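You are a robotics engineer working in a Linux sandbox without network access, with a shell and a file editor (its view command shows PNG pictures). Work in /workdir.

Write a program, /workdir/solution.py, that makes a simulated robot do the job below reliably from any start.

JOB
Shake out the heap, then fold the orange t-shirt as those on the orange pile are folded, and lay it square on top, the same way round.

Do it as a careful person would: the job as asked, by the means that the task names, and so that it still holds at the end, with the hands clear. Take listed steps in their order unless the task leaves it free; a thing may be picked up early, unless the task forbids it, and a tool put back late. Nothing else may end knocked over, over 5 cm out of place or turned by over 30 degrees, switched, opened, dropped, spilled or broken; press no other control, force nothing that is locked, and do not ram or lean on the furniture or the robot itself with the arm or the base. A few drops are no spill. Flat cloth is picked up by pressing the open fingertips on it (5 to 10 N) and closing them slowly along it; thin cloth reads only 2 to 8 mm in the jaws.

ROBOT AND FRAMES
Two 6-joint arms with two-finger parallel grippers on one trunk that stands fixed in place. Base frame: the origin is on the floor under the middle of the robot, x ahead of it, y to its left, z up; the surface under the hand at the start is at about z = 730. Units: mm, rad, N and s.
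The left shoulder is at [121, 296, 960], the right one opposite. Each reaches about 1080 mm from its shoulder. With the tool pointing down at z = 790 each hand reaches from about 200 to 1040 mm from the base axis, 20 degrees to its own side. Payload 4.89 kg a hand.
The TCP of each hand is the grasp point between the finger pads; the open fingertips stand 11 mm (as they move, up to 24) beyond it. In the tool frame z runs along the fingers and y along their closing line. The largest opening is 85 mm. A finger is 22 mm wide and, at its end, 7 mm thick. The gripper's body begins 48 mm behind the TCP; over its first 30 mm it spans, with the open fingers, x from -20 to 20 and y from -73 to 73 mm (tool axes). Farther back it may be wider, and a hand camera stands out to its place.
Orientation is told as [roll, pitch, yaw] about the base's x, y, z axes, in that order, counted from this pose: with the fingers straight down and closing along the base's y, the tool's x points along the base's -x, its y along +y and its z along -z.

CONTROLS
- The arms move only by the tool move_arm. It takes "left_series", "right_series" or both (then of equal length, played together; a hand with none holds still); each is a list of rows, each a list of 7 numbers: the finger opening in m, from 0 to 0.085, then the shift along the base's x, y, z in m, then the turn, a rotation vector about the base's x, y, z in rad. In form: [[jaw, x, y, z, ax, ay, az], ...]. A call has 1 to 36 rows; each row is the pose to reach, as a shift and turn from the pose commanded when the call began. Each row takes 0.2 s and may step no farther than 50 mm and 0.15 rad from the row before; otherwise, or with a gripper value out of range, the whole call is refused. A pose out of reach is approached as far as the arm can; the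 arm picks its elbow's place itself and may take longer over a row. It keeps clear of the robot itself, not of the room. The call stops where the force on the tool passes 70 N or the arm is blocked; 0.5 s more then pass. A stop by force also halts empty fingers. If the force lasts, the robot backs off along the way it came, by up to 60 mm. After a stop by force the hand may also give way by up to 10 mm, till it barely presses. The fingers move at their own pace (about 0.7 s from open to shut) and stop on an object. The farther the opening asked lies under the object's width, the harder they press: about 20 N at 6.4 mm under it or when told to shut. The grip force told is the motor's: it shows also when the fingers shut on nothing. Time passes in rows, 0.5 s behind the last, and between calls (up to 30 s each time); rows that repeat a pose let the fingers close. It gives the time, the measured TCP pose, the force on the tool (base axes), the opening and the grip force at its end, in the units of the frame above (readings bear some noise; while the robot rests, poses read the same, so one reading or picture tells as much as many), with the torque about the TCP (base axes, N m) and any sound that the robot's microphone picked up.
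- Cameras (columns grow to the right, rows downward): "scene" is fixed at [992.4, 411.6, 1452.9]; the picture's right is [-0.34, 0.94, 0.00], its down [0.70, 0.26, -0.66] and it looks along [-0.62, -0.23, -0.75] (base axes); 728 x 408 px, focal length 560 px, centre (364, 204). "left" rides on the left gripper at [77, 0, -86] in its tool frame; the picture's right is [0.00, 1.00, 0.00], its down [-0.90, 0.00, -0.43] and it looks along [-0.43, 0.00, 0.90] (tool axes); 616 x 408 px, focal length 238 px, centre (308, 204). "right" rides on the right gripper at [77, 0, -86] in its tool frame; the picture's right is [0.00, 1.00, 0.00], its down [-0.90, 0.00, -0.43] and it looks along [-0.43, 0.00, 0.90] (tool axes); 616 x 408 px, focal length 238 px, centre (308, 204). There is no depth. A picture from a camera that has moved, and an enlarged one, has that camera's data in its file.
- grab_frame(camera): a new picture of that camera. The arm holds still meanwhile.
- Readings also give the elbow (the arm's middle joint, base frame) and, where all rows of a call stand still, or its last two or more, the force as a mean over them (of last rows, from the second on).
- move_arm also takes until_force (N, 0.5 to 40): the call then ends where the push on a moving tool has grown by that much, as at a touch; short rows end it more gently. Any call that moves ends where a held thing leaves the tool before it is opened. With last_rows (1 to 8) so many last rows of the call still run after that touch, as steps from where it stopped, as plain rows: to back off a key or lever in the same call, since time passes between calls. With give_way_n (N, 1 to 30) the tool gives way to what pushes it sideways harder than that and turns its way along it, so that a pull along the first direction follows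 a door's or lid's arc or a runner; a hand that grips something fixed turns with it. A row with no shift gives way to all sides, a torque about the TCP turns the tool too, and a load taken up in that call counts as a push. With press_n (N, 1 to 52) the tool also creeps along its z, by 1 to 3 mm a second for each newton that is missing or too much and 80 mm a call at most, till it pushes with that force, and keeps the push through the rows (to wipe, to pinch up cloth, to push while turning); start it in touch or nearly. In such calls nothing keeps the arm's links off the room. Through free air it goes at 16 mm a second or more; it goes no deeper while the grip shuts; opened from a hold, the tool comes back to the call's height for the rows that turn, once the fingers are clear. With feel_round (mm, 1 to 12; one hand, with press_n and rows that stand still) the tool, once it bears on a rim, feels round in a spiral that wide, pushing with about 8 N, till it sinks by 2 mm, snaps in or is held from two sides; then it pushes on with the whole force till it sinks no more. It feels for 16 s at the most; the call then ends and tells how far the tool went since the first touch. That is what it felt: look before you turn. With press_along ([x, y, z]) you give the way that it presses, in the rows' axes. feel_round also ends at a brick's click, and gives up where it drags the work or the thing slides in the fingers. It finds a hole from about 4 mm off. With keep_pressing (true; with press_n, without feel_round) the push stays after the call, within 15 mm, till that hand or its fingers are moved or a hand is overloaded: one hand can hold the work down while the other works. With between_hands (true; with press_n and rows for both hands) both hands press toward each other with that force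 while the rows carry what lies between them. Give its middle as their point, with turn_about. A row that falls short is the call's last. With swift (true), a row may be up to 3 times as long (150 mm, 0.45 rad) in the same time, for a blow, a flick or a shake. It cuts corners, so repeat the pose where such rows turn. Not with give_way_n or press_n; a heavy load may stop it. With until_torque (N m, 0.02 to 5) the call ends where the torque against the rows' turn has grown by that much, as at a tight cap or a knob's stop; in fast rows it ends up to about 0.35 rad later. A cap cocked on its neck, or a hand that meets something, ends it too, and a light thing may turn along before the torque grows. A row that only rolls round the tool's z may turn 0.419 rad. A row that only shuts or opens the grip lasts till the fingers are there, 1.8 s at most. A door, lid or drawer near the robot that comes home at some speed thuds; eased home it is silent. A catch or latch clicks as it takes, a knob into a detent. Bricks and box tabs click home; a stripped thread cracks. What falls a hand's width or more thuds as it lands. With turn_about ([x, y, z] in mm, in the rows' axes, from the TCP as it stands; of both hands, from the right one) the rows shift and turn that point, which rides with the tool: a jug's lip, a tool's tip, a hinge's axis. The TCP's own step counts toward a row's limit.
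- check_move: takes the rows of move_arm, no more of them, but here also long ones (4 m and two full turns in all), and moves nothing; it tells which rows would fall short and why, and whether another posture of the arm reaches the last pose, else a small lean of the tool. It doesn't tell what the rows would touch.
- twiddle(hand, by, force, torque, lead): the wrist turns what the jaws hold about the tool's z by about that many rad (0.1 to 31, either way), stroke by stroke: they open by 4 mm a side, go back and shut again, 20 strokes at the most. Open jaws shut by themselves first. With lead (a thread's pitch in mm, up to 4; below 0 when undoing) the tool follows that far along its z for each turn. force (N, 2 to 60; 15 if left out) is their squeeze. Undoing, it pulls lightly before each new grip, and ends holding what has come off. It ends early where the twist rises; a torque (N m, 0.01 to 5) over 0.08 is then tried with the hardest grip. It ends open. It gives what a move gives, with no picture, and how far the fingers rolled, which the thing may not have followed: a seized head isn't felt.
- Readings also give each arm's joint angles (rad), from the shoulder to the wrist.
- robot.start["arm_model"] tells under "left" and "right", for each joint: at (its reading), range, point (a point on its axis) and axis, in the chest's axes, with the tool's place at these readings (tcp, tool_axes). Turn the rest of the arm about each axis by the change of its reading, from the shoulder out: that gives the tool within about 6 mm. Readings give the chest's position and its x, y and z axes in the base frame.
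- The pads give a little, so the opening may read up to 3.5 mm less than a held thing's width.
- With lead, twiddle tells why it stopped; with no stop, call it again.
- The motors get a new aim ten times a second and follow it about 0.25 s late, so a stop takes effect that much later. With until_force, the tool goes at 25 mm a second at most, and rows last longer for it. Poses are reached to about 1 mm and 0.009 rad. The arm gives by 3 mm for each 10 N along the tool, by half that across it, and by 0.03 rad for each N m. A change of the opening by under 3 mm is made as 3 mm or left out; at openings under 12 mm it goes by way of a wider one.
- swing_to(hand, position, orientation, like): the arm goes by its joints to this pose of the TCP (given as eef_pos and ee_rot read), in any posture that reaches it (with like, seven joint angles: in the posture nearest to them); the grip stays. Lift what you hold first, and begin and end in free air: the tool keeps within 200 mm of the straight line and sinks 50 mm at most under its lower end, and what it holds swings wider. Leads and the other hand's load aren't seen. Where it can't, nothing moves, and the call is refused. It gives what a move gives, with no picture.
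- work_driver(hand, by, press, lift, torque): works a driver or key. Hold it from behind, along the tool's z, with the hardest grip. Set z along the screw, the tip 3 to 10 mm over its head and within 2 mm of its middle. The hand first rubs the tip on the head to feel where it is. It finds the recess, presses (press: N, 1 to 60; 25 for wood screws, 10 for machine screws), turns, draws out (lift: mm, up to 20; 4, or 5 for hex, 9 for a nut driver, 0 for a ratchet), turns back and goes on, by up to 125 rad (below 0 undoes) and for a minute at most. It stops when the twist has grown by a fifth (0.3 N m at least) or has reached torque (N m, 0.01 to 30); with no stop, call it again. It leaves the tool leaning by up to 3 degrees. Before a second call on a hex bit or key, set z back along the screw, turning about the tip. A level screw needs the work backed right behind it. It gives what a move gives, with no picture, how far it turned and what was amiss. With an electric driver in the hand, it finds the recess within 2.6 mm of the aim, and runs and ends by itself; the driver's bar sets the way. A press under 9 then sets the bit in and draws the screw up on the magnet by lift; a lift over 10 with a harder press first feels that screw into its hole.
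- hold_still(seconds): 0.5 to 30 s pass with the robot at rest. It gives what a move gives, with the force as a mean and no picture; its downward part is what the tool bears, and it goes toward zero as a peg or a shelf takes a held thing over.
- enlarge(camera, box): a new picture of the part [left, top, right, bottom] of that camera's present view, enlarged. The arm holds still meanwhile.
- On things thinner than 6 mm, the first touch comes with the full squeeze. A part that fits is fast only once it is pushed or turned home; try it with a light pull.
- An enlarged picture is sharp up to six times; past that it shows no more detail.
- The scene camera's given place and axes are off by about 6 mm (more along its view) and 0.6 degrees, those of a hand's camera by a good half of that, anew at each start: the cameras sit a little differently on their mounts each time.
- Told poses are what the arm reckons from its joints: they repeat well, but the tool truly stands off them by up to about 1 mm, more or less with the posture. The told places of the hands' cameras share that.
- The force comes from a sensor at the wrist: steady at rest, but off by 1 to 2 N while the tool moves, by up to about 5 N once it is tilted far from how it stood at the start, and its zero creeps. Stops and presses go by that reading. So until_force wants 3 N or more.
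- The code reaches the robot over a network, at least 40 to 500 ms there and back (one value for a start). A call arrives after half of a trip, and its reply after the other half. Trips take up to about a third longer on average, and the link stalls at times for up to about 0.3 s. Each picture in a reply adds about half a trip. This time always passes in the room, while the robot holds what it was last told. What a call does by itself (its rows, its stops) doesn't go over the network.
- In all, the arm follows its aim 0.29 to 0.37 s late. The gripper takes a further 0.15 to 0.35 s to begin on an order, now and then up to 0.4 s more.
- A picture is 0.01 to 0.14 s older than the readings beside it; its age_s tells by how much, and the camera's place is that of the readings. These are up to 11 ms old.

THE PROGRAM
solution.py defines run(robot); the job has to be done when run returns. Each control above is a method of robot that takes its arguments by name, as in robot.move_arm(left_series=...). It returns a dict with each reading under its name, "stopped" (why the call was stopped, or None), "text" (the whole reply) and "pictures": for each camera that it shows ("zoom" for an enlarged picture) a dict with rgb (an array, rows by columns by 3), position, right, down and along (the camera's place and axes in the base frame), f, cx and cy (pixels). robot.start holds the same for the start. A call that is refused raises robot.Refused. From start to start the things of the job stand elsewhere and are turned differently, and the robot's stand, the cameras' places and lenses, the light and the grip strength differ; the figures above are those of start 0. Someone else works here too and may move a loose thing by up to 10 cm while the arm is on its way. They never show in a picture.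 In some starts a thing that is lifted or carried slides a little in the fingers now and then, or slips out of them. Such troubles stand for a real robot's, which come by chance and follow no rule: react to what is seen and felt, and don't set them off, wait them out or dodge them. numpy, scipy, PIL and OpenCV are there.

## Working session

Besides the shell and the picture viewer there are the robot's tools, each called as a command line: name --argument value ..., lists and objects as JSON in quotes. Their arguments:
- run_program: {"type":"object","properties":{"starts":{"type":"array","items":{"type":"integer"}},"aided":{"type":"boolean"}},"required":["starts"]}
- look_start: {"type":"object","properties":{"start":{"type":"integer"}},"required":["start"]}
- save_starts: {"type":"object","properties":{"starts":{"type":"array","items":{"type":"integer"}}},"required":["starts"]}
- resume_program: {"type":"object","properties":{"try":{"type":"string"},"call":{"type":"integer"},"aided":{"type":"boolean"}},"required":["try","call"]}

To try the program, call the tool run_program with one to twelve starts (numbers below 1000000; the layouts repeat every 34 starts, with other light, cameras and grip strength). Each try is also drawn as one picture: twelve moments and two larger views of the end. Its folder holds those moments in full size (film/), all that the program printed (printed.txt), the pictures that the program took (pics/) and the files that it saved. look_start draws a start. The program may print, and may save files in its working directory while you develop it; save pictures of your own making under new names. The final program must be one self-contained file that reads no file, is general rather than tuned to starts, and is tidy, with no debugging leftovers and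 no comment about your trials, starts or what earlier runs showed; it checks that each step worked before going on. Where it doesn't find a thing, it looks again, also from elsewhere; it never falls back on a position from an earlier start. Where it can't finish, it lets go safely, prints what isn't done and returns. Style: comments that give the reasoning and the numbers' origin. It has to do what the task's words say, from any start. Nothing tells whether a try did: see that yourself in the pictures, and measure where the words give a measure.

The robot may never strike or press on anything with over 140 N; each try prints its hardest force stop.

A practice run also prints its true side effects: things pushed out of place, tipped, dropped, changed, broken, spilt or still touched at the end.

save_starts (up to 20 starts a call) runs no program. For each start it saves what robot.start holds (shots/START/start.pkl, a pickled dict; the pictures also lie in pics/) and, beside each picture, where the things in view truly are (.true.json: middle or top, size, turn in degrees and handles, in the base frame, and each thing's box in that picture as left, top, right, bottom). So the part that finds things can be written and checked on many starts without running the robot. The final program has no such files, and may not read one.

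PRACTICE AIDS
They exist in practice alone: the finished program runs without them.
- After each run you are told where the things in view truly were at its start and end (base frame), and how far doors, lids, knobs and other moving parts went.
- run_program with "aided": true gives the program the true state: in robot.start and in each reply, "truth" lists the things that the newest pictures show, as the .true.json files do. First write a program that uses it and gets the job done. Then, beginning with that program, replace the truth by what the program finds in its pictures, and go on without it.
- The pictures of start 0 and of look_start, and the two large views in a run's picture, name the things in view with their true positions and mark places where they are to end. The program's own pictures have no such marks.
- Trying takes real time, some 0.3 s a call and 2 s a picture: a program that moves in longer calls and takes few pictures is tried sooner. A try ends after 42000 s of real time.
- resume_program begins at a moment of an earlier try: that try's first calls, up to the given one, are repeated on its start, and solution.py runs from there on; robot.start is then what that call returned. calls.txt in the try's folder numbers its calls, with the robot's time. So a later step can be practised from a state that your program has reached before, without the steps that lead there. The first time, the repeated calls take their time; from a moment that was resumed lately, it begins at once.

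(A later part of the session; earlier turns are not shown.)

```bash
cd /workdir; mkdir -p dev view; cat > dev/mont.py <<'E'
import sys, pickle, numpy as np, cv2
from PIL import Image
def mont(starts, out, sc=0.62):
    rows=[]
    for s in starts:
        d=pickle.load(open(f'shots/{s}/start.pkl','rb'))
        r=np.hstack([d['pictures'][c]['rgb'] for c in ('scene','right','left')]).copy()
        cv2.putText(r,str(s),(5,30),0,1,(255,255,0),2)
        rows.append(r)
    im=np.vstack(rows)
    im=cv2.resize(im,None,fx=sc,fy=sc,interpolation=cv2.INTER_AREA)
    Image.fromarray(im).save(out)
for i in range(0,34,6):
    mont(range(i,min(34,i+6)),f'view/m{i}.png',0.75)
E
python3 dev/mont.py; python3 - <<'E'
import json,pickle
for s in range(34):
    d=pickle.load(open(f'/workdir/shots/{s}/start.pkl','rb'))
    th={}
    for c in ('scene','left','right'):
        for t in json.load(open(f'/workdir/shots/{s}/pics/000_{c}.true.json'))['things']:
            th[(t['name'],tuple(t['centre']))]=t
    print(s,'L',d['left_eef_pos'],'R',d['right_eef_pos'],'cam',d['pictures']['scene']['position'], d['chest position'])
    for t in th.values():
        print('    ',t['name'],t['centre'],t.get('size'),t.get('yaw'),t.get('foot_top_z'),t.get('lies_open'))
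E
```

```text
0 L [439.2, 456.5, 1028.8] R [560.6, -4.2, 1034.4] cam [ 992.4  411.6 1452.9] [-0.0, -0.1, 960.0]
     orange t-shirt [652.0, 344.0, 763.0] None None None 0.18
     folded orange t-shirt [588.0, -11.0, 761.0] [189.0, 229.0, 21.0] -98.0 [751.0, 772.0] None
     folded orange t-shirt [598.0, -15.0, 740.0] [189.0, 229.0, 21.0] -100.0 [728.0, 752.0] None
     round brush [409.0, 679.0, 781.0] [16.0, 16.0, 92.0] -91.0 [735.0, 827.0] None
     rod oil bottle [409.0, 729.0, 786.0] [27.0, 27.0, 102.0] -91.0 [735.0, 837.0] None
     sheet cleaner bottle [410.0, 783.0, 789.0] [33.0, 33.0, 108.0] -91.0 [735.0, 843.0] None
     caddy [410.0, 757.0, 746.0] [200.0, 52.0, 32.0] -91.0 [730.0, 762.0] None
1 L [454.9, 576.5, 1047.5] R [559.3, 33.2, 1071.5] cam [ 791.3  668.8 1546.7] [0.2, 0.3, 960.1]
     orange t-shirt [650.0, 403.0, 764.0] None None None 0.2
     folded orange t-shirt [606.0, 75.0, 761.0] [189.0, 229.0, 21.0] -84.0 [751.0, 772.0] None
     folded orange t-shirt [618.0, 83.0, 740.0] [189.0, 229.0, 21.0] -87.0 [728.0, 752.0] None
     round brush [392.0, 777.0, 781.0] [16.0, 16.0, 92.0] -115.0 [735.0, 827.0] None
     rod oil bottle [413.0, 822.0, 786.0] [27.0, 27.0, 102.0] -115.0 [735.0, 837.0] None
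     sheet cleaner bottle [436.0, 871.0, 789.0] [33.0, 33.0, 108.0] -115.0 [735.0, 843.0] None
     caddy [425.0, 847.0, 746.0] [200.0, 52.0, 32.0] -115.0 [730.0, 762.0] None
     glue stick [458.0, 918.0, 778.0] [21.0, 21.0, 87.0] -115.0 [735.0, 822.0] None
2 L [405.9, 493.1, 1084.6] R [468.7, 71.8, 1065.1] cam [ -56.4  515.3 1305.2] [-0.0, -0.2, 960.0]
     orange t-shirt [650.0, 402.0, 764.0] None None None 0.2
     folded orange t-shirt [586.0, 78.0, 761.0] [189.0, 229.0, 21.0] -85.0 [751.0, 772.0] None
     folded orange t-shirt [598.0, 86.0, 740.0] [189.0, 229.0, 21.0] -88.0 [728.0, 752.0] None
     round brush [475.0, 715.0, 781.0] [16.0, 16.0, 92.0] -79.0 [735.0, 827.0] None
     rod oil bottle [466.0, 764.0, 786.0] [27.0, 27.0, 102.0] -79.0 [735.0, 837.0] None
     sheet cleaner bottle [456.0, 817.0, 789.0] [33.0, 33.0, 108.0] -79.0 [735.0, 843.0] None
3 L [470.2, 627.1, 1012.5] R [554.1, 84.5, 1021.6] cam [1014.1  695.8 1404.6] [-0.0, 0.1, 960.0]
     orange t-shirt [660.0, 418.0, 764.0] None None None 0.2
     folded orange t-shirt [589.0, 0.0, 761.0] [189.0, 229.0, 21.0] -89.0 [751.0, 772.0] None
     round brush [467.0, 785.0, 781.0] [16.0, 16.0, 92.0] -102.0 [735.0, 827.0] None
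     folded orange t-shirt [599.0, 4.0, 740.0] [189.0, 229.0, 21.0] -92.0 [728.0, 752.0] None
     rod oil bottle [477.0, 834.0, 786.0] [27.0, 27.0, 102.0] -102.0 [735.0, 837.0] None
     sheet cleaner bottle [489.0, 887.0, 789.0] [33.0, 33.0, 108.0] -102.0 [735.0, 843.0] None
     caddy [483.0, 862.0, 746.0] [200.0, 52.0, 32.0] -102.0 [730.0, 762.0] None
     glue stick [499.0, 938.0, 778.0] [21.0, 21.0, 87.0] -102.0 [735.0, 822.0] None
     tray [690.0, 890.0, 745.0] [270.0, 220.0, 30.0] -90.0 [730.0, 760.0] None
     towel [720.0, 895.0, 753.0] None None None 0.27
4 L [470.9, 516.9, 1001.2] R [560.1, 16.8, 1020.9] cam [ 904.2  716.9 1354. ] [-0.0, -0.0, 960.0]
     orange t-shirt [652.0, 394.0, 763.0] None None None 0.18
     folded orange t-shirt [593.0, 55.0, 761.0] [189.0, 229.0, 21.0] -68.0 [751.0, 772.0] None
     round brush [443.0, 663.0, 781.0] [16.0, 16.0, 92.0] -95.0 [735.0, 827.0] None
     folded orange t-shirt [600.0, 63.0, 740.0] [189.0, 229.0, 21.0] -70.0 [728.0, 752.0] None
     rod oil bottle [447.0, 712.0, 786.0] [27.0, 27.0, 102.0] -95.0 [735.0, 837.0] None
     sheet cleaner bottle [452.0, 766.0, 789.0] [33.0, 33.0, 108.0] -95.0 [735.0, 843.0] None
     caddy [450.0, 740.0, 746.0] [200.0, 52.0, 32.0] -95.0 [730.0, 762.0] None
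     glue stick [457.0, 818.0, 778.0] [21.0, 21.0, 87.0] -95.0 [735.0, 822.0] None
5 L [512.2, 572.2, 1018.7] R [467.3, 80.4, 1074.3] cam [ 991.9  426.5 1525.8] [-0.1, -0.0, 959.9]
     orange t-shirt [658.0, 426.0, 763.0] None None None 0.18
     round brush [493.0, 692.0, 781.0] [16.0, 16.0, 92.0] -97.0 [735.0, 827.0] None
     rod oil bottle [500.0, 741.0, 786.0] [27.0, 27.0, 102.0] -97.0 [735.0, 837.0] None
     sheet cleaner bottle [506.0, 795.0, 789.0] [33.0, 33.0, 108.0] -97.0 [735.0, 843.0] None
     caddy [503.0, 769.0, 746.0] [200.0, 52.0, 32.0] -97.0 [730.0, 762.0] None
     folded orange t-shirt [583.0, 24.0, 761.0] [189.0, 229.0, 21.0] -105.0 [751.0, 772.0] None
     folded orange t-shirt [592.0, 25.0, 740.0] [189.0, 229.0, 21.0] -108.0 [728.0, 752.0] None
     glue stick [513.0, 847.0, 778.0] [21.0, 21.0, 87.0] -97.0 [735.0, 822.0] None
6 L [541.4, 555.8, 1095.3] R [559.7, 36.3, 1000.5] cam [ 876.8  792.3 1430.3] [0.3, 0.1, 960.0]
     orange t-shirt [708.0, 326.0, 763.0] None None None 0.18
     folded orange t-shirt [638.0, -53.0, 761.0] [189.0, 229.0, 21.0] -100.0 [751.0, 772.0] None
     folded orange t-shirt [648.0, -56.0, 740.0] [189.0, 229.0, 21.0] -103.0 [728.0, 752.0] None
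     round brush [423.0, 562.0, 781.0] [16.0, 16.0, 92.0] -94.0 [735.0, 827.0] None
     rod oil bottle [426.0, 612.0, 786.0] [27.0, 27.0, 102.0] -94.0 [735.0, 837.0] None
     sheet cleaner bottle [430.0, 666.0, 789.0] [33.0, 33.0, 108.0] -94.0 [735.0, 843.0] None
     glue stick [434.0, 718.0, 778.0] [21.0, 21.0, 87.0] -94.0 [735.0, 822.0] None
     caddy [429.0, 640.0, 746.0] [200.0, 52.0, 32.0] -94.0 [730.0, 762.0] None
7 L [429.9, 576.5, 1052.2] R [556.8, 66.0, 1052.6] cam [1034.4  246.3 1486.3] [-0.1, -0.1, 959.9]
     orange t-shirt [650.0, 302.0, 764.0] None None None 0.2
     round brush [452.0, 652.0, 781.0] [16.0, 16.0, 92.0] -78.0 [735.0, 827.0] None
     folded orange t-shirt [605.0, -8.0, 761.0] [189.0, 229.0, 21.0] -88.0 [751.0, 772.0] None
     rod oil bottle [442.0, 700.0, 786.0] [27.0, 27.0, 102.0] -78.0 [735.0, 837.0] None
     folded orange t-shirt [615.0, -3.0, 740.0] [189.0, 229.0, 21.0] -91.0 [728.0, 752.0] None
     sheet cleaner bottle [430.0, 753.0, 789.0] [33.0, 33.0, 108.0] -78.0 [735.0, 843.0] None
     caddy [436.0, 728.0, 746.0] [200.0, 52.0, 32.0] -78.0 [730.0, 762.0] None
     glue stick [419.0, 804.0, 778.0] [21.0, 21.0, 87.0] -78.0 [735.0, 822.0] None
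8 L [470.1, 537.5, 1098.7] R [468.9, 70.5, 1056.1] cam [ 946.1  778.  1351.8] [-0.0, 0.1, 960.0]
     orange t-shirt [658.0, 426.0, 763.0] None None None 0.18
     folded orange t-shirt [582.0, 13.0, 761.0] [189.0, 229.0, 21.0] -84.0 [751.0, 772.0] None
     folded orange t-shirt [593.0, 21.0, 740.0] [189.0, 229.0, 21.0] -86.0 [728.0, 752.0] None
     round brush [400.0, 676.0, 781.0] [16.0, 16.0, 92.0] -108.0 [735.0, 827.0] None
     rod oil bottle [415.0, 724.0, 786.0] [27.0, 27.0, 102.0] -108.0 [735.0, 837.0] None
     sheet cleaner bottle [431.0, 775.0, 789.0] [33.0, 33.0, 108.0] -108.0 [735.0, 843.0] None
     caddy [423.0, 751.0, 746.0] [200.0, 52.0, 32.0] -108.0 [730.0, 762.0] None
     glue stick [447.0, 825.0, 778.0] [21.0, 21.0, 87.0] -108.0 [735.0, 822.0] None
9 L [375.1, 556.6, 1060.0] R [558.1, 51.6, 1054.2] cam [ 934.5  -32.8 1475. ] [0.1, -0.1, 960.0]
     orange t-shirt [660.0, 418.0, 764.0] None None None 0.2
     folded orange t-shirt [579.0, -14.0, 761.0] [189.0, 229.0, 21.0] -81.0 [751.0, 772.0] None
     folded orange t-shirt [590.0, -2.0, 740.0] [189.0, 229.0, 21.0] -84.0 [728.0, 752.0] None
     round brush [403.0, 780.0, 781.0] [16.0, 16.0, 92.0] -98.0 [735.0, 827.0] None
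     rod oil bottle [410.0, 829.0, 786.0] [27.0, 27.0, 102.0] -98.0 [735.0, 837.0] None
     sheet cleaner bottle [418.0, 883.0, 789.0] [33.0, 33.0, 108.0] -98.0 [735.0, 843.0] None
     caddy [415.0, 857.0, 746.0] [200.0, 52.0, 32.0] -98.0 [730.0, 762.0] None
10 L [406.7, 587.9, 1013.1] R [384.7, 48.1, 1093.4] cam [ 838.8  671.3 1557.2] [0.1, 0.1, 959.9]
     orange t-shirt [652.0, 444.0, 763.0] None None None 0.18
     round brush [372.0, 762.0, 781.0] [16.0, 16.0, 92.0] -103.0 [735.0, 827.0] None
     rod oil bottle [384.0, 811.0, 786.0] [27.0, 27.0, 102.0] -103.0 [735.0, 837.0] None
     sheet cleaner bottle [396.0, 863.0, 789.0] [33.0, 33.0, 108.0] -103.0 [735.0, 843.0] None
     caddy [390.0, 838.0, 746.0] [200.0, 52.0, 32.0] -103.0 [730.0, 762.0] None
     folded orange t-shirt [583.0, 38.0, 761.0] [189.0, 229.0, 21.0] -94.0 [751.0, 772.0] None
     glue stick [408.0, 914.0, 778.0] [21.0, 21.0, 87.0] -103.0 [735.0, 822.0] None
     folded orange t-shirt [593.0, 37.0, 740.0] [189.0, 229.0, 21.0] -96.0 [728.0, 752.0] None
11 L [504.9, 585.1, 1015.5] R [560.5, -4.4, 1026.0] cam [1157.8  389.3 1490.6] [-0.1, 0.0, 960.1]
     orange t-shirt [752.0, 394.0, 763.0] None None None 0.18
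     folded orange t-shirt [682.0, 11.0, 761.0] [189.0, 229.0, 21.0] -68.0 [751.0, 772.0] None
     round brush [591.0, 745.0, 781.0] [16.0, 16.0, 92.0] -102.0 [735.0, 827.0] None
     folded orange t-shirt [690.0, 19.0, 740.0] [189.0, 229.0, 21.0] -70.0 [728.0, 752.0] None
     rod oil bottle [602.0, 794.0, 786.0] [27.0, 27.0, 102.0] -102.0 [735.0, 837.0] None
     sheet cleaner bottle [613.0, 847.0, 789.0] [33.0, 33.0, 108.0] -102.0 [735.0, 843.0] None
     caddy [608.0, 822.0, 746.0] [200.0, 52.0, 32.0] -102.0 [730.0, 762.0] None
     glue stick [624.0, 898.0, 778.0] [21.0, 21.0, 87.0] -102.0 [735.0, 822.0] None
12 L [465.9, 491.3, 1018.2] R [559.8, 31.3, 1001.7] cam [1096.4  579.  1330.8] [0.3, 0.0, 960.1]
     orange t-shirt [708.0, 326.0, 763.0] None None None 0.18
     folded orange t-shirt [641.0, -6.0, 761.0] [189.0, 229.0, 21.0] -70.0 [751.0, 772.0] None
     round brush [420.0, 588.0, 781.0] [16.0, 16.0, 92.0] -93.0 [735.0, 827.0] None
     folded orange t-shirt [649.0, 3.0, 740.0] [189.0, 229.0, 21.0] -73.0 [728.0, 752.0] None
     rod oil bottle [422.0, 638.0, 786.0] [27.0, 27.0, 102.0] -93.0 [735.0, 837.0] None
     sheet cleaner bottle [425.0, 692.0, 789.0] [33.0, 33.0, 108.0] -93.0 [735.0, 843.0] None
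     caddy [424.0, 666.0, 746.0] [200.0, 52.0, 32.0] -93.0 [730.0, 762.0] None
     glue stick [427.0, 744.0, 778.0] [21.0, 21.0, 87.0] -93.0 [735.0, 822.0] None
13 L [427.5, 529.9, 1061.9] R [560.3, 22.4, 1027.0] cam [ 764.  -166.3 1496.3] [0.1, 0.0, 960.1]
     orange t-shirt [652.0, 394.0, 763.0] None None None 0.18
     folded orange t-shirt [581.0, 57.0, 761.0] [189.0, 229.0, 21.0] -100.0 [751.0, 772.0] None
     folded orange t-shirt [591.0, 54.0, 740.0] [189.0, 229.0, 21.0] -102.0 [728.0, 752.0] None
     round brush [514.0, 725.0, 781.0] [16.0, 16.0, 92.0] -88.0 [735.0, 827.0] None
     rod oil bottle [512.0, 775.0, 786.0] [27.0, 27.0, 102.0] -88.0 [735.0, 837.0] None
     sheet cleaner bottle [510.0, 829.0, 789.0] [33.0, 33.0, 108.0] -88.0 [735.0, 843.0] None
     caddy [511.0, 803.0, 746.0] [200.0, 52.0, 32.0] -88.0 [730.0, 762.0] None
14 L [369.5, 529.1, 1017.6] R [555.0, 80.5, 1034.9] cam [ 804.4  686.3 1474. ] [-0.0, -0.1, 959.9]
     orange t-shirt [650.0, 402.0, 764.0] None None None 0.2
     folded orange t-shirt [586.0, 11.0, 761.0] [189.0, 229.0, 21.0] -85.0 [751.0, 772.0] None
     folded orange t-shirt [598.0, 18.0, 740.0] [189.0, 229.0, 21.0] -88.0 [728.0, 752.0] None
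     round brush [520.0, 715.0, 781.0] [16.0, 16.0, 92.0] -62.0 [735.0, 827.0] None
     rod oil bottle [497.0, 759.0, 786.0] [27.0, 27.0, 102.0] -62.0 [735.0, 837.0] None
     sheet cleaner bottle [472.0, 807.0, 789.0] [33.0, 33.0, 108.0] -62.0 [735.0, 843.0] None
     caddy [484.0, 784.0, 746.0] [200.0, 52.0, 32.0] -62.0 [730.0, 762.0] None
     glue stick [447.0, 853.0, 778.0] [21.0, 21.0, 87.0] -62.0 [735.0, 822.0] None
15 L [380.9, 494.1, 1087.5] R [468.6, 74.0, 1014.7] cam [ 984.8  524.3 1458.4] [-0.1, 0.0, 960.0]
     orange t-shirt [658.0, 426.0, 763.0] None None None 0.18
     folded orange t-shirt [578.0, 49.0, 761.0] [189.0, 229.0, 21.0] -84.0 [751.0, 772.0] None
     folded orange t-shirt [590.0, 58.0, 740.0] [189.0, 229.0, 21.0] -86.0 [728.0, 752.0] None
16 L [496.6, 583.1, 997.7] R [472.0, 46.4, 1084.0] cam [1031.9  635.  1438.2] [-0.0, -0.0, 960.0]
     orange t-shirt [658.0, 426.0, 763.0] None None None 0.18
     round brush [460.0, 696.0, 781.0] [16.0, 16.0, 92.0] -110.0 [735.0, 827.0] None
     rod oil bottle [477.0, 743.0, 786.0] [27.0, 27.0, 102.0] -110.0 [735.0, 837.0] None
     sheet cleaner bottle [495.0, 794.0, 789.0] [33.0, 33.0, 108.0] -110.0 [735.0, 843.0] None
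     caddy [486.0, 769.0, 746.0] [200.0, 52.0, 32.0] -110.0 [730.0, 762.0] None
     glue stick [513.0, 843.0, 778.0] [21.0, 21.0, 87.0] -110.0 [735.0, 822.0] None
     folded orange t-shirt [592.0, 1.0, 761.0] [189.0, 229.0, 21.0] -82.0 [751.0, 772.0] None
     folded orange t-shirt [603.0, 11.0, 740.0] [189.0, 229.0, 21.0] -84.0 [728.0, 752.0] None
     tray [690.0, 890.0, 745.0] [270.0, 220.0, 30.0] -90.0 [730.0, 760.0] None
17 L [391.8, 514.0, 1070.8] R [559.2, 39.5, 1057.9] cam [ 809.4 -214.7 1425.5] [0.1, -0.0, 960.0]
     orange t-shirt [658.0, 426.0, 763.0] None None None 0.18
     folded orange t-shirt [591.0, 60.0, 761.0] [189.0, 229.0, 21.0] -69.0 [751.0, 772.0] None
     folded orange t-shirt [599.0, 69.0, 740.0] [189.0, 229.0, 21.0] -72.0 [728.0, 752.0] None
     round brush [509.0, 807.0, 781.0] [16.0, 16.0, 92.0] -62.0 [735.0, 827.0] None
18 L [337.7, 493.3, 993.6] R [465.1, 92.8, 1013.1] cam [ 959.3  614.3 1384. ] [0.1, -0.2, 959.9]
     orange t-shirt [658.0, 426.0, 763.0] None None None 0.18
     folded orange t-shirt [596.0, 71.0, 761.0] [189.0, 229.0, 21.0] -86.0 [751.0, 772.0] None
     folded orange t-shirt [608.0, 77.0, 740.0] [189.0, 229.0, 21.0] -89.0 [728.0, 752.0] None
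     round brush [430.0, 740.0, 781.0] [16.0, 16.0, 92.0] -76.0 [735.0, 827.0] None
     rod oil bottle [418.0, 789.0, 786.0] [27.0, 27.0, 102.0] -76.0 [735.0, 837.0] None
     caddy [412.0, 816.0, 746.0] [200.0, 52.0, 32.0] -76.0 [730.0, 762.0] None
     sheet cleaner bottle [405.0, 841.0, 789.0] [33.0, 33.0, 108.0] -76.0 [735.0, 843.0] None
19 L [397.9, 537.2, 1092.4] R [559.1, 37.5, 1016.4] cam [1053.5  549.1 1431.7] [-0.2, 0.0, 960.1]
     orange t-shirt [658.0, 426.0, 763.0] None None None 0.18
     folded orange t-shirt [591.0, 57.0, 761.0] [189.0, 229.0, 21.0] -112.0 [751.0, 772.0] None
     folded orange t-shirt [600.0, 61.0, 740.0] [189.0, 229.0, 21.0] -115.0 [728.0, 752.0] None
     round brush [516.0, 822.0, 781.0] [16.0, 16.0, 92.0] -72.0 [735.0, 827.0] None
20 L [379.8, 523.3, 1092.0] R [560.5, 15.8, 998.7] cam [ -53.8  597.3 1341.5] [-0.0, 0.0, 959.9]
     orange t-shirt [650.0, 402.0, 764.0] None None None 0.2
     folded orange t-shirt [582.0, 29.0, 761.0] [189.0, 229.0, 21.0] -104.0 [751.0, 772.0] None
     folded orange t-shirt [592.0, 28.0, 740.0] [189.0, 229.0, 21.0] -107.0 [728.0, 752.0] None
     round brush [501.0, 722.0, 781.0] [16.0, 16.0, 92.0] -95.0 [735.0, 827.0] None
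     rod oil bottle [506.0, 772.0, 786.0] [27.0, 27.0, 102.0] -95.0 [735.0, 837.0] None
21 L [455.8, 507.4, 1100.7] R [554.5, 82.3, 1040.7] cam [ 182.8  811.1 1295.2] [-0.0, 0.1, 960.1]
     orange t-shirt [658.0, 426.0, 763.0] None None None 0.18
     folded orange t-shirt [567.0, 33.0, 761.0] [189.0, 229.0, 21.0] -94.0 [751.0, 772.0] None
     folded orange t-shirt [577.0, 32.0, 740.0] [189.0, 229.0, 21.0] -96.0 [728.0, 752.0] None
     round brush [516.0, 774.0, 781.0] [16.0, 16.0, 92.0] -77.0 [735.0, 827.0] None
22 L [431.7, 665.2, 1064.2] R [558.0, 53.2, 1036.8] cam [1074.7  -93.3 1310.4] [-0.0, -0.0, 960.1]
     orange t-shirt [652.0, 394.0, 763.0] None None None 0.18
     folded orange t-shirt [597.0, 61.0, 761.0] [189.0, 229.0, 21.0] -94.0 [751.0, 772.0] None
     folded orange t-shirt [607.0, 60.0, 740.0] [189.0, 229.0, 21.0] -97.0 [728.0, 752.0] None
     round brush [358.0, 767.0, 781.0] [16.0, 16.0, 92.0] -125.0 [735.0, 827.0] None
     rod oil bottle [387.0, 808.0, 786.0] [27.0, 27.0, 102.0] -125.0 [735.0, 837.0] None
     sheet cleaner bottle [418.0, 852.0, 789.0] [33.0, 33.0, 108.0] -125.0 [735.0, 843.0] None
     caddy [403.0, 831.0, 746.0] [200.0, 52.0, 32.0] -125.0 [730.0, 762.0] None
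     glue stick [448.0, 895.0, 778.0] [21.0, 21.0, 87.0] -125.0 [735.0, 822.0] None
23 L [534.4, 579.1, 1063.2] R [468.8, 74.9, 1065.7] cam [1127.6  294.5 1453.5] [-0.2, 0.1, 960.0]
     orange t-shirt [700.0, 403.0, 764.0] None None None 0.2
     folded orange t-shirt [633.0, 20.0, 761.0] [189.0, 229.0, 21.0] -96.0 [751.0, 772.0] None
     folded orange t-shirt [643.0, 17.0, 740.0] [189.0, 229.0, 21.0] -98.0 [728.0, 752.0] None
     round brush [477.0, 827.0, 781.0] [16.0, 16.0, 92.0] -115.0 [735.0, 827.0] None
     rod oil bottle [498.0, 872.0, 786.0] [27.0, 27.0, 102.0] -115.0 [735.0, 837.0] None
     sheet cleaner bottle [521.0, 921.0, 789.0] [33.0, 33.0, 108.0] -115.0 [735.0, 843.0] None
     caddy [510.0, 897.0, 746.0] [200.0, 52.0, 32.0] -115.0 [730.0, 762.0] None
24 L [360.1, 546.5, 1051.3] R [469.8, 69.4, 1096.2] cam [1030.4  247.7 1512.9] [0.2, 0.1, 960.0]
     orange t-shirt [708.0, 426.0, 763.0] None None None 0.18
     folded orange t-shirt [612.0, -3.0, 761.0] [189.0, 229.0, 21.0] -95.0 [751.0, 772.0] None
     round brush [497.0, 767.0, 781.0] [16.0, 16.0, 92.0] -64.0 [735.0, 827.0] None
     folded orange t-shirt [622.0, -4.0, 740.0] [189.0, 229.0, 21.0] -97.0 [728.0, 752.0] None
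     rod oil bottle [475.0, 812.0, 786.0] [27.0, 27.0, 102.0] -64.0 [735.0, 837.0] None
     sheet cleaner bottle [451.0, 860.0, 789.0] [33.0, 33.0, 108.0] -64.0 [735.0, 843.0] None
     caddy [463.0, 837.0, 746.0] [200.0, 52.0, 32.0] -64.0 [730.0, 762.0] None
25 L [549.1, 518.6, 1009.9] R [557.4, -58.8, 1076.3] cam [1019.6  590.2 1504.7] [-0.2, -0.0, 959.9]
     orange t-shirt [750.0, 302.0, 764.0] None None None 0.2
     round brush [576.0, 699.0, 781.0] [16.0, 16.0, 92.0] -58.0 [735.0, 827.0] None
     rod oil bottle [549.0, 741.0, 786.0] [27.0, 27.0, 102.0] -58.0 [735.0, 837.0] None
     folded orange t-shirt [662.0, -84.0, 761.0] [189.0, 229.0, 21.0] -105.0 [751.0, 772.0] None
     sheet cleaner bottle [520.0, 787.0, 789.0] [33.0, 33.0, 108.0] -58.0 [735.0, 843.0] None
     folded orange t-shirt [671.0, -84.0, 740.0] [189.0, 229.0, 21.0] -107.0 [728.0, 752.0] None
     caddy [534.0, 765.0, 746.0] [200.0, 52.0, 32.0] -58.0 [730.0, 762.0] None
     glue stick [493.0, 831.0, 778.0] [21.0, 21.0, 87.0] -58.0 [735.0, 822.0] None
26 L [475.4, 527.0, 1068.7] R [560.5, -7.3, 1023.8] cam [1065.1    7.6 1482.9] [-0.1, 0.0, 960.1]
     orange t-shirt [710.0, 368.0, 764.0] None None None 0.2
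     folded orange t-shirt [642.0, 4.0, 761.0] [189.0, 229.0, 21.0] -73.0 [751.0, 772.0] None
     folded orange t-shirt [651.0, 15.0, 740.0] [189.0, 229.0, 21.0] -75.0 [728.0, 752.0] None
     round brush [441.0, 719.0, 781.0] [16.0, 16.0, 92.0] -114.0 [735.0, 827.0] None
     rod oil bottle [461.0, 765.0, 786.0] [27.0, 27.0, 102.0] -114.0 [735.0, 837.0] None
     sheet cleaner bottle [483.0, 814.0, 789.0] [33.0, 33.0, 108.0] -114.0 [735.0, 843.0] None
     caddy [472.0, 791.0, 746.0] [200.0, 52.0, 32.0] -114.0 [730.0, 762.0] None
     glue stick [504.0, 862.0, 778.0] [21.0, 21.0, 87.0] -114.0 [735.0, 822.0] None
27 L [492.0, 525.3, 1055.1] R [555.5, 75.1, 1042.4] cam [ 970.1  562.7 1445.4] [0.0, 0.1, 959.8]
     orange t-shirt [658.0, 426.0, 763.0] None None None 0.18
     folded orange t-shirt [604.0, 14.0, 761.0] [189.0, 229.0, 21.0] -84.0 [751.0, 772.0] None
     folded orange t-shirt [616.0, 22.0, 740.0] [189.0, 229.0, 21.0] -87.0 [728.0, 752.0] None
     round brush [378.0, 719.0, 781.0] [16.0, 16.0, 92.0] -94.0 [735.0, 827.0] None
     rod oil bottle [381.0, 768.0, 786.0] [27.0, 27.0, 102.0] -94.0 [735.0, 837.0] None
     sheet cleaner bottle [385.0, 822.0, 789.0] [33.0, 33.0, 108.0] -94.0 [735.0, 843.0] None
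     caddy [383.0, 796.0, 746.0] [200.0, 52.0, 32.0] -94.0 [730.0, 762.0] None
28 L [477.2, 544.5, 1060.0] R [557.2, 58.6, 1043.2] cam [ 814.  -186.9 1407.7] [-0.0, 0.1, 960.1]
     orange t-shirt [658.0, 376.0, 763.0] None None None 0.18
     folded orange t-shirt [594.0, 69.0, 761.0] [189.0, 229.0, 21.0] -66.0 [751.0, 772.0] None
     folded orange t-shirt [601.0, 76.0, 740.0] [189.0, 229.0, 21.0] -68.0 [728.0, 752.0] None
     round brush [452.0, 769.0, 781.0] [16.0, 16.0, 92.0] -100.0 [735.0, 827.0] None
     rod oil bottle [461.0, 819.0, 786.0] [27.0, 27.0, 102.0] -100.0 [735.0, 837.0] None
     sheet cleaner bottle [470.0, 872.0, 789.0] [33.0, 33.0, 108.0] -100.0 [735.0, 843.0] None
     caddy [466.0, 846.0, 746.0] [200.0, 52.0, 32.0] -100.0 [730.0, 762.0] None
29 L [407.7, 512.0, 1022.1] R [472.1, 47.1, 1079.4] cam [ 717.8 -169.1 1474.6] [-0.1, -0.1, 960.0]
     orange t-shirt [660.0, 418.0, 764.0] None None None 0.2
     folded orange t-shirt [593.0, 19.0, 761.0] [189.0, 229.0, 21.0] -100.0 [751.0, 772.0] None
     round brush [386.0, 768.0, 781.0] [16.0, 16.0, 92.0] -125.0 [735.0, 827.0] None
     folded orange t-shirt [603.0, 17.0, 740.0] [189.0, 229.0, 21.0] -103.0 [728.0, 752.0] None
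     rod oil bottle [415.0, 809.0, 786.0] [27.0, 27.0, 102.0] -125.0 [735.0, 837.0] None
     sheet cleaner bottle [446.0, 853.0, 789.0] [33.0, 33.0, 108.0] -125.0 [735.0, 843.0] None
     caddy [431.0, 831.0, 746.0] [200.0, 52.0, 32.0] -125.0 [730.0, 762.0] None
30 L [427.6, 612.7, 997.1] R [560.7, 7.5, 999.1] cam [ 931.2  665.9 1499.1] [-0.1, 0.1, 960.0]
     orange t-shirt [652.0, 394.0, 763.0] None None None 0.18
     folded orange t-shirt [584.0, 17.0, 761.0] [189.0, 229.0, 21.0] -76.0 [751.0, 772.0] None
     folded orange t-shirt [594.0, 30.0, 740.0] [189.0, 229.0, 21.0] -79.0 [728.0, 752.0] None
     round brush [353.0, 737.0, 781.0] [16.0, 16.0, 92.0] -128.0 [735.0, 827.0] None
     rod oil bottle [383.0, 776.0, 786.0] [27.0, 27.0, 102.0] -128.0 [735.0, 837.0] None
     sheet cleaner bottle [416.0, 819.0, 789.0] [33.0, 33.0, 108.0] -128.0 [735.0, 843.0] None
     caddy [400.0, 799.0, 746.0] [200.0, 52.0, 32.0] -128.0 [730.0, 762.0] None
     glue stick [448.0, 860.0, 778.0] [21.0, 21.0, 87.0] -128.0 [735.0, 822.0] None
31 L [422.3, 632.6, 1096.7] R [559.3, 41.5, 1016.4] cam [1072.   623.9 1456.4] [-0.1, -0.1, 960.0]
     orange t-shirt [650.0, 403.0, 764.0] None None None 0.2
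     folded orange t-shirt [583.0, 35.0, 761.0] [189.0, 229.0, 21.0] -108.0 [751.0, 772.0] None
     folded orange t-shirt [593.0, 36.0, 740.0] [189.0, 229.0, 21.0] -110.0 [728.0, 752.0] None
     round brush [470.0, 715.0, 781.0] [16.0, 16.0, 92.0] -99.0 [735.0, 827.0] None
     rod oil bottle [477.0, 765.0, 786.0] [27.0, 27.0, 102.0] -99.0 [735.0, 837.0] None
     sheet cleaner bottle [486.0, 818.0, 789.0] [33.0, 33.0, 108.0] -99.0 [735.0, 843.0] None
     caddy [482.0, 792.0, 746.0] [200.0, 52.0, 32.0] -99.0 [730.0, 762.0] None
     glue stick [494.0, 869.0, 778.0] [21.0, 21.0, 87.0] -99.0 [735.0, 822.0] None
32 L [483.7, 564.5, 1063.4] R [471.7, 48.9, 997.0] cam [ 898.3  786.4 1360.7] [-0.1, -0.0, 960.2]
     orange t-shirt [652.0, 294.0, 763.0] None None None 0.18
     folded orange t-shirt [571.0, -89.0, 761.0] [189.0, 229.0, 21.0] -106.0 [751.0, 772.0] None
     folded orange t-shirt [580.0, -88.0, 740.0] [189.0, 229.0, 21.0] -108.0 [728.0, 752.0] None
     round brush [518.0, 688.0, 781.0] [16.0, 16.0, 92.0] -96.0 [735.0, 827.0] None
     rod oil bottle [524.0, 738.0, 786.0] [27.0, 27.0, 102.0] -96.0 [735.0, 837.0] None
     sheet cleaner bottle [530.0, 791.0, 789.0] [33.0, 33.0, 108.0] -96.0 [735.0, 843.0] None
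     caddy [527.0, 766.0, 746.0] [200.0, 52.0, 32.0] -96.0 [730.0, 762.0] None
     glue stick [536.0, 843.0, 778.0] [21.0, 21.0, 87.0] -96.0 [735.0, 822.0] None
     tray [690.0, 790.0, 745.0] [270.0, 220.0, 30.0] -90.0 [730.0, 760.0] None
33 L [482.0, 505.4, 1017.9] R [559.5, 22.5, 1076.4] cam [1054.3   69.2 1407.2] [0.1, -0.1, 960.1]
     orange t-shirt [651.0, 344.0, 763.0] None None None 0.18
     round brush [486.0, 631.0, 781.0] [16.0, 16.0, 92.0] -59.0 [735.0, 827.0] None
     rod oil bottle [461.0, 674.0, 786.0] [27.0, 27.0, 102.0] -59.0 [735.0, 837.0] None
     folded orange t-shirt [600.0, 19.0, 761.0] [189.0, 229.0, 21.0] -91.0 [751.0, 772.0] None
     sheet cleaner bottle [433.0, 720.0, 789.0] [33.0, 33.0, 108.0] -59.0 [735.0, 843.0] None
     caddy [446.0, 698.0, 746.0] [200.0, 52.0, 32.0] -59.0 [730.0, 762.0] None
     folded orange t-shirt [610.0, 21.0, 740.0] [189.0, 229.0, 21.0] -94.0 [728.0, 752.0] None
     glue stick [406.0, 765.0, 778.0] [21.0, 21.0, 87.0] -59.0 [735.0, 822.0] None
```

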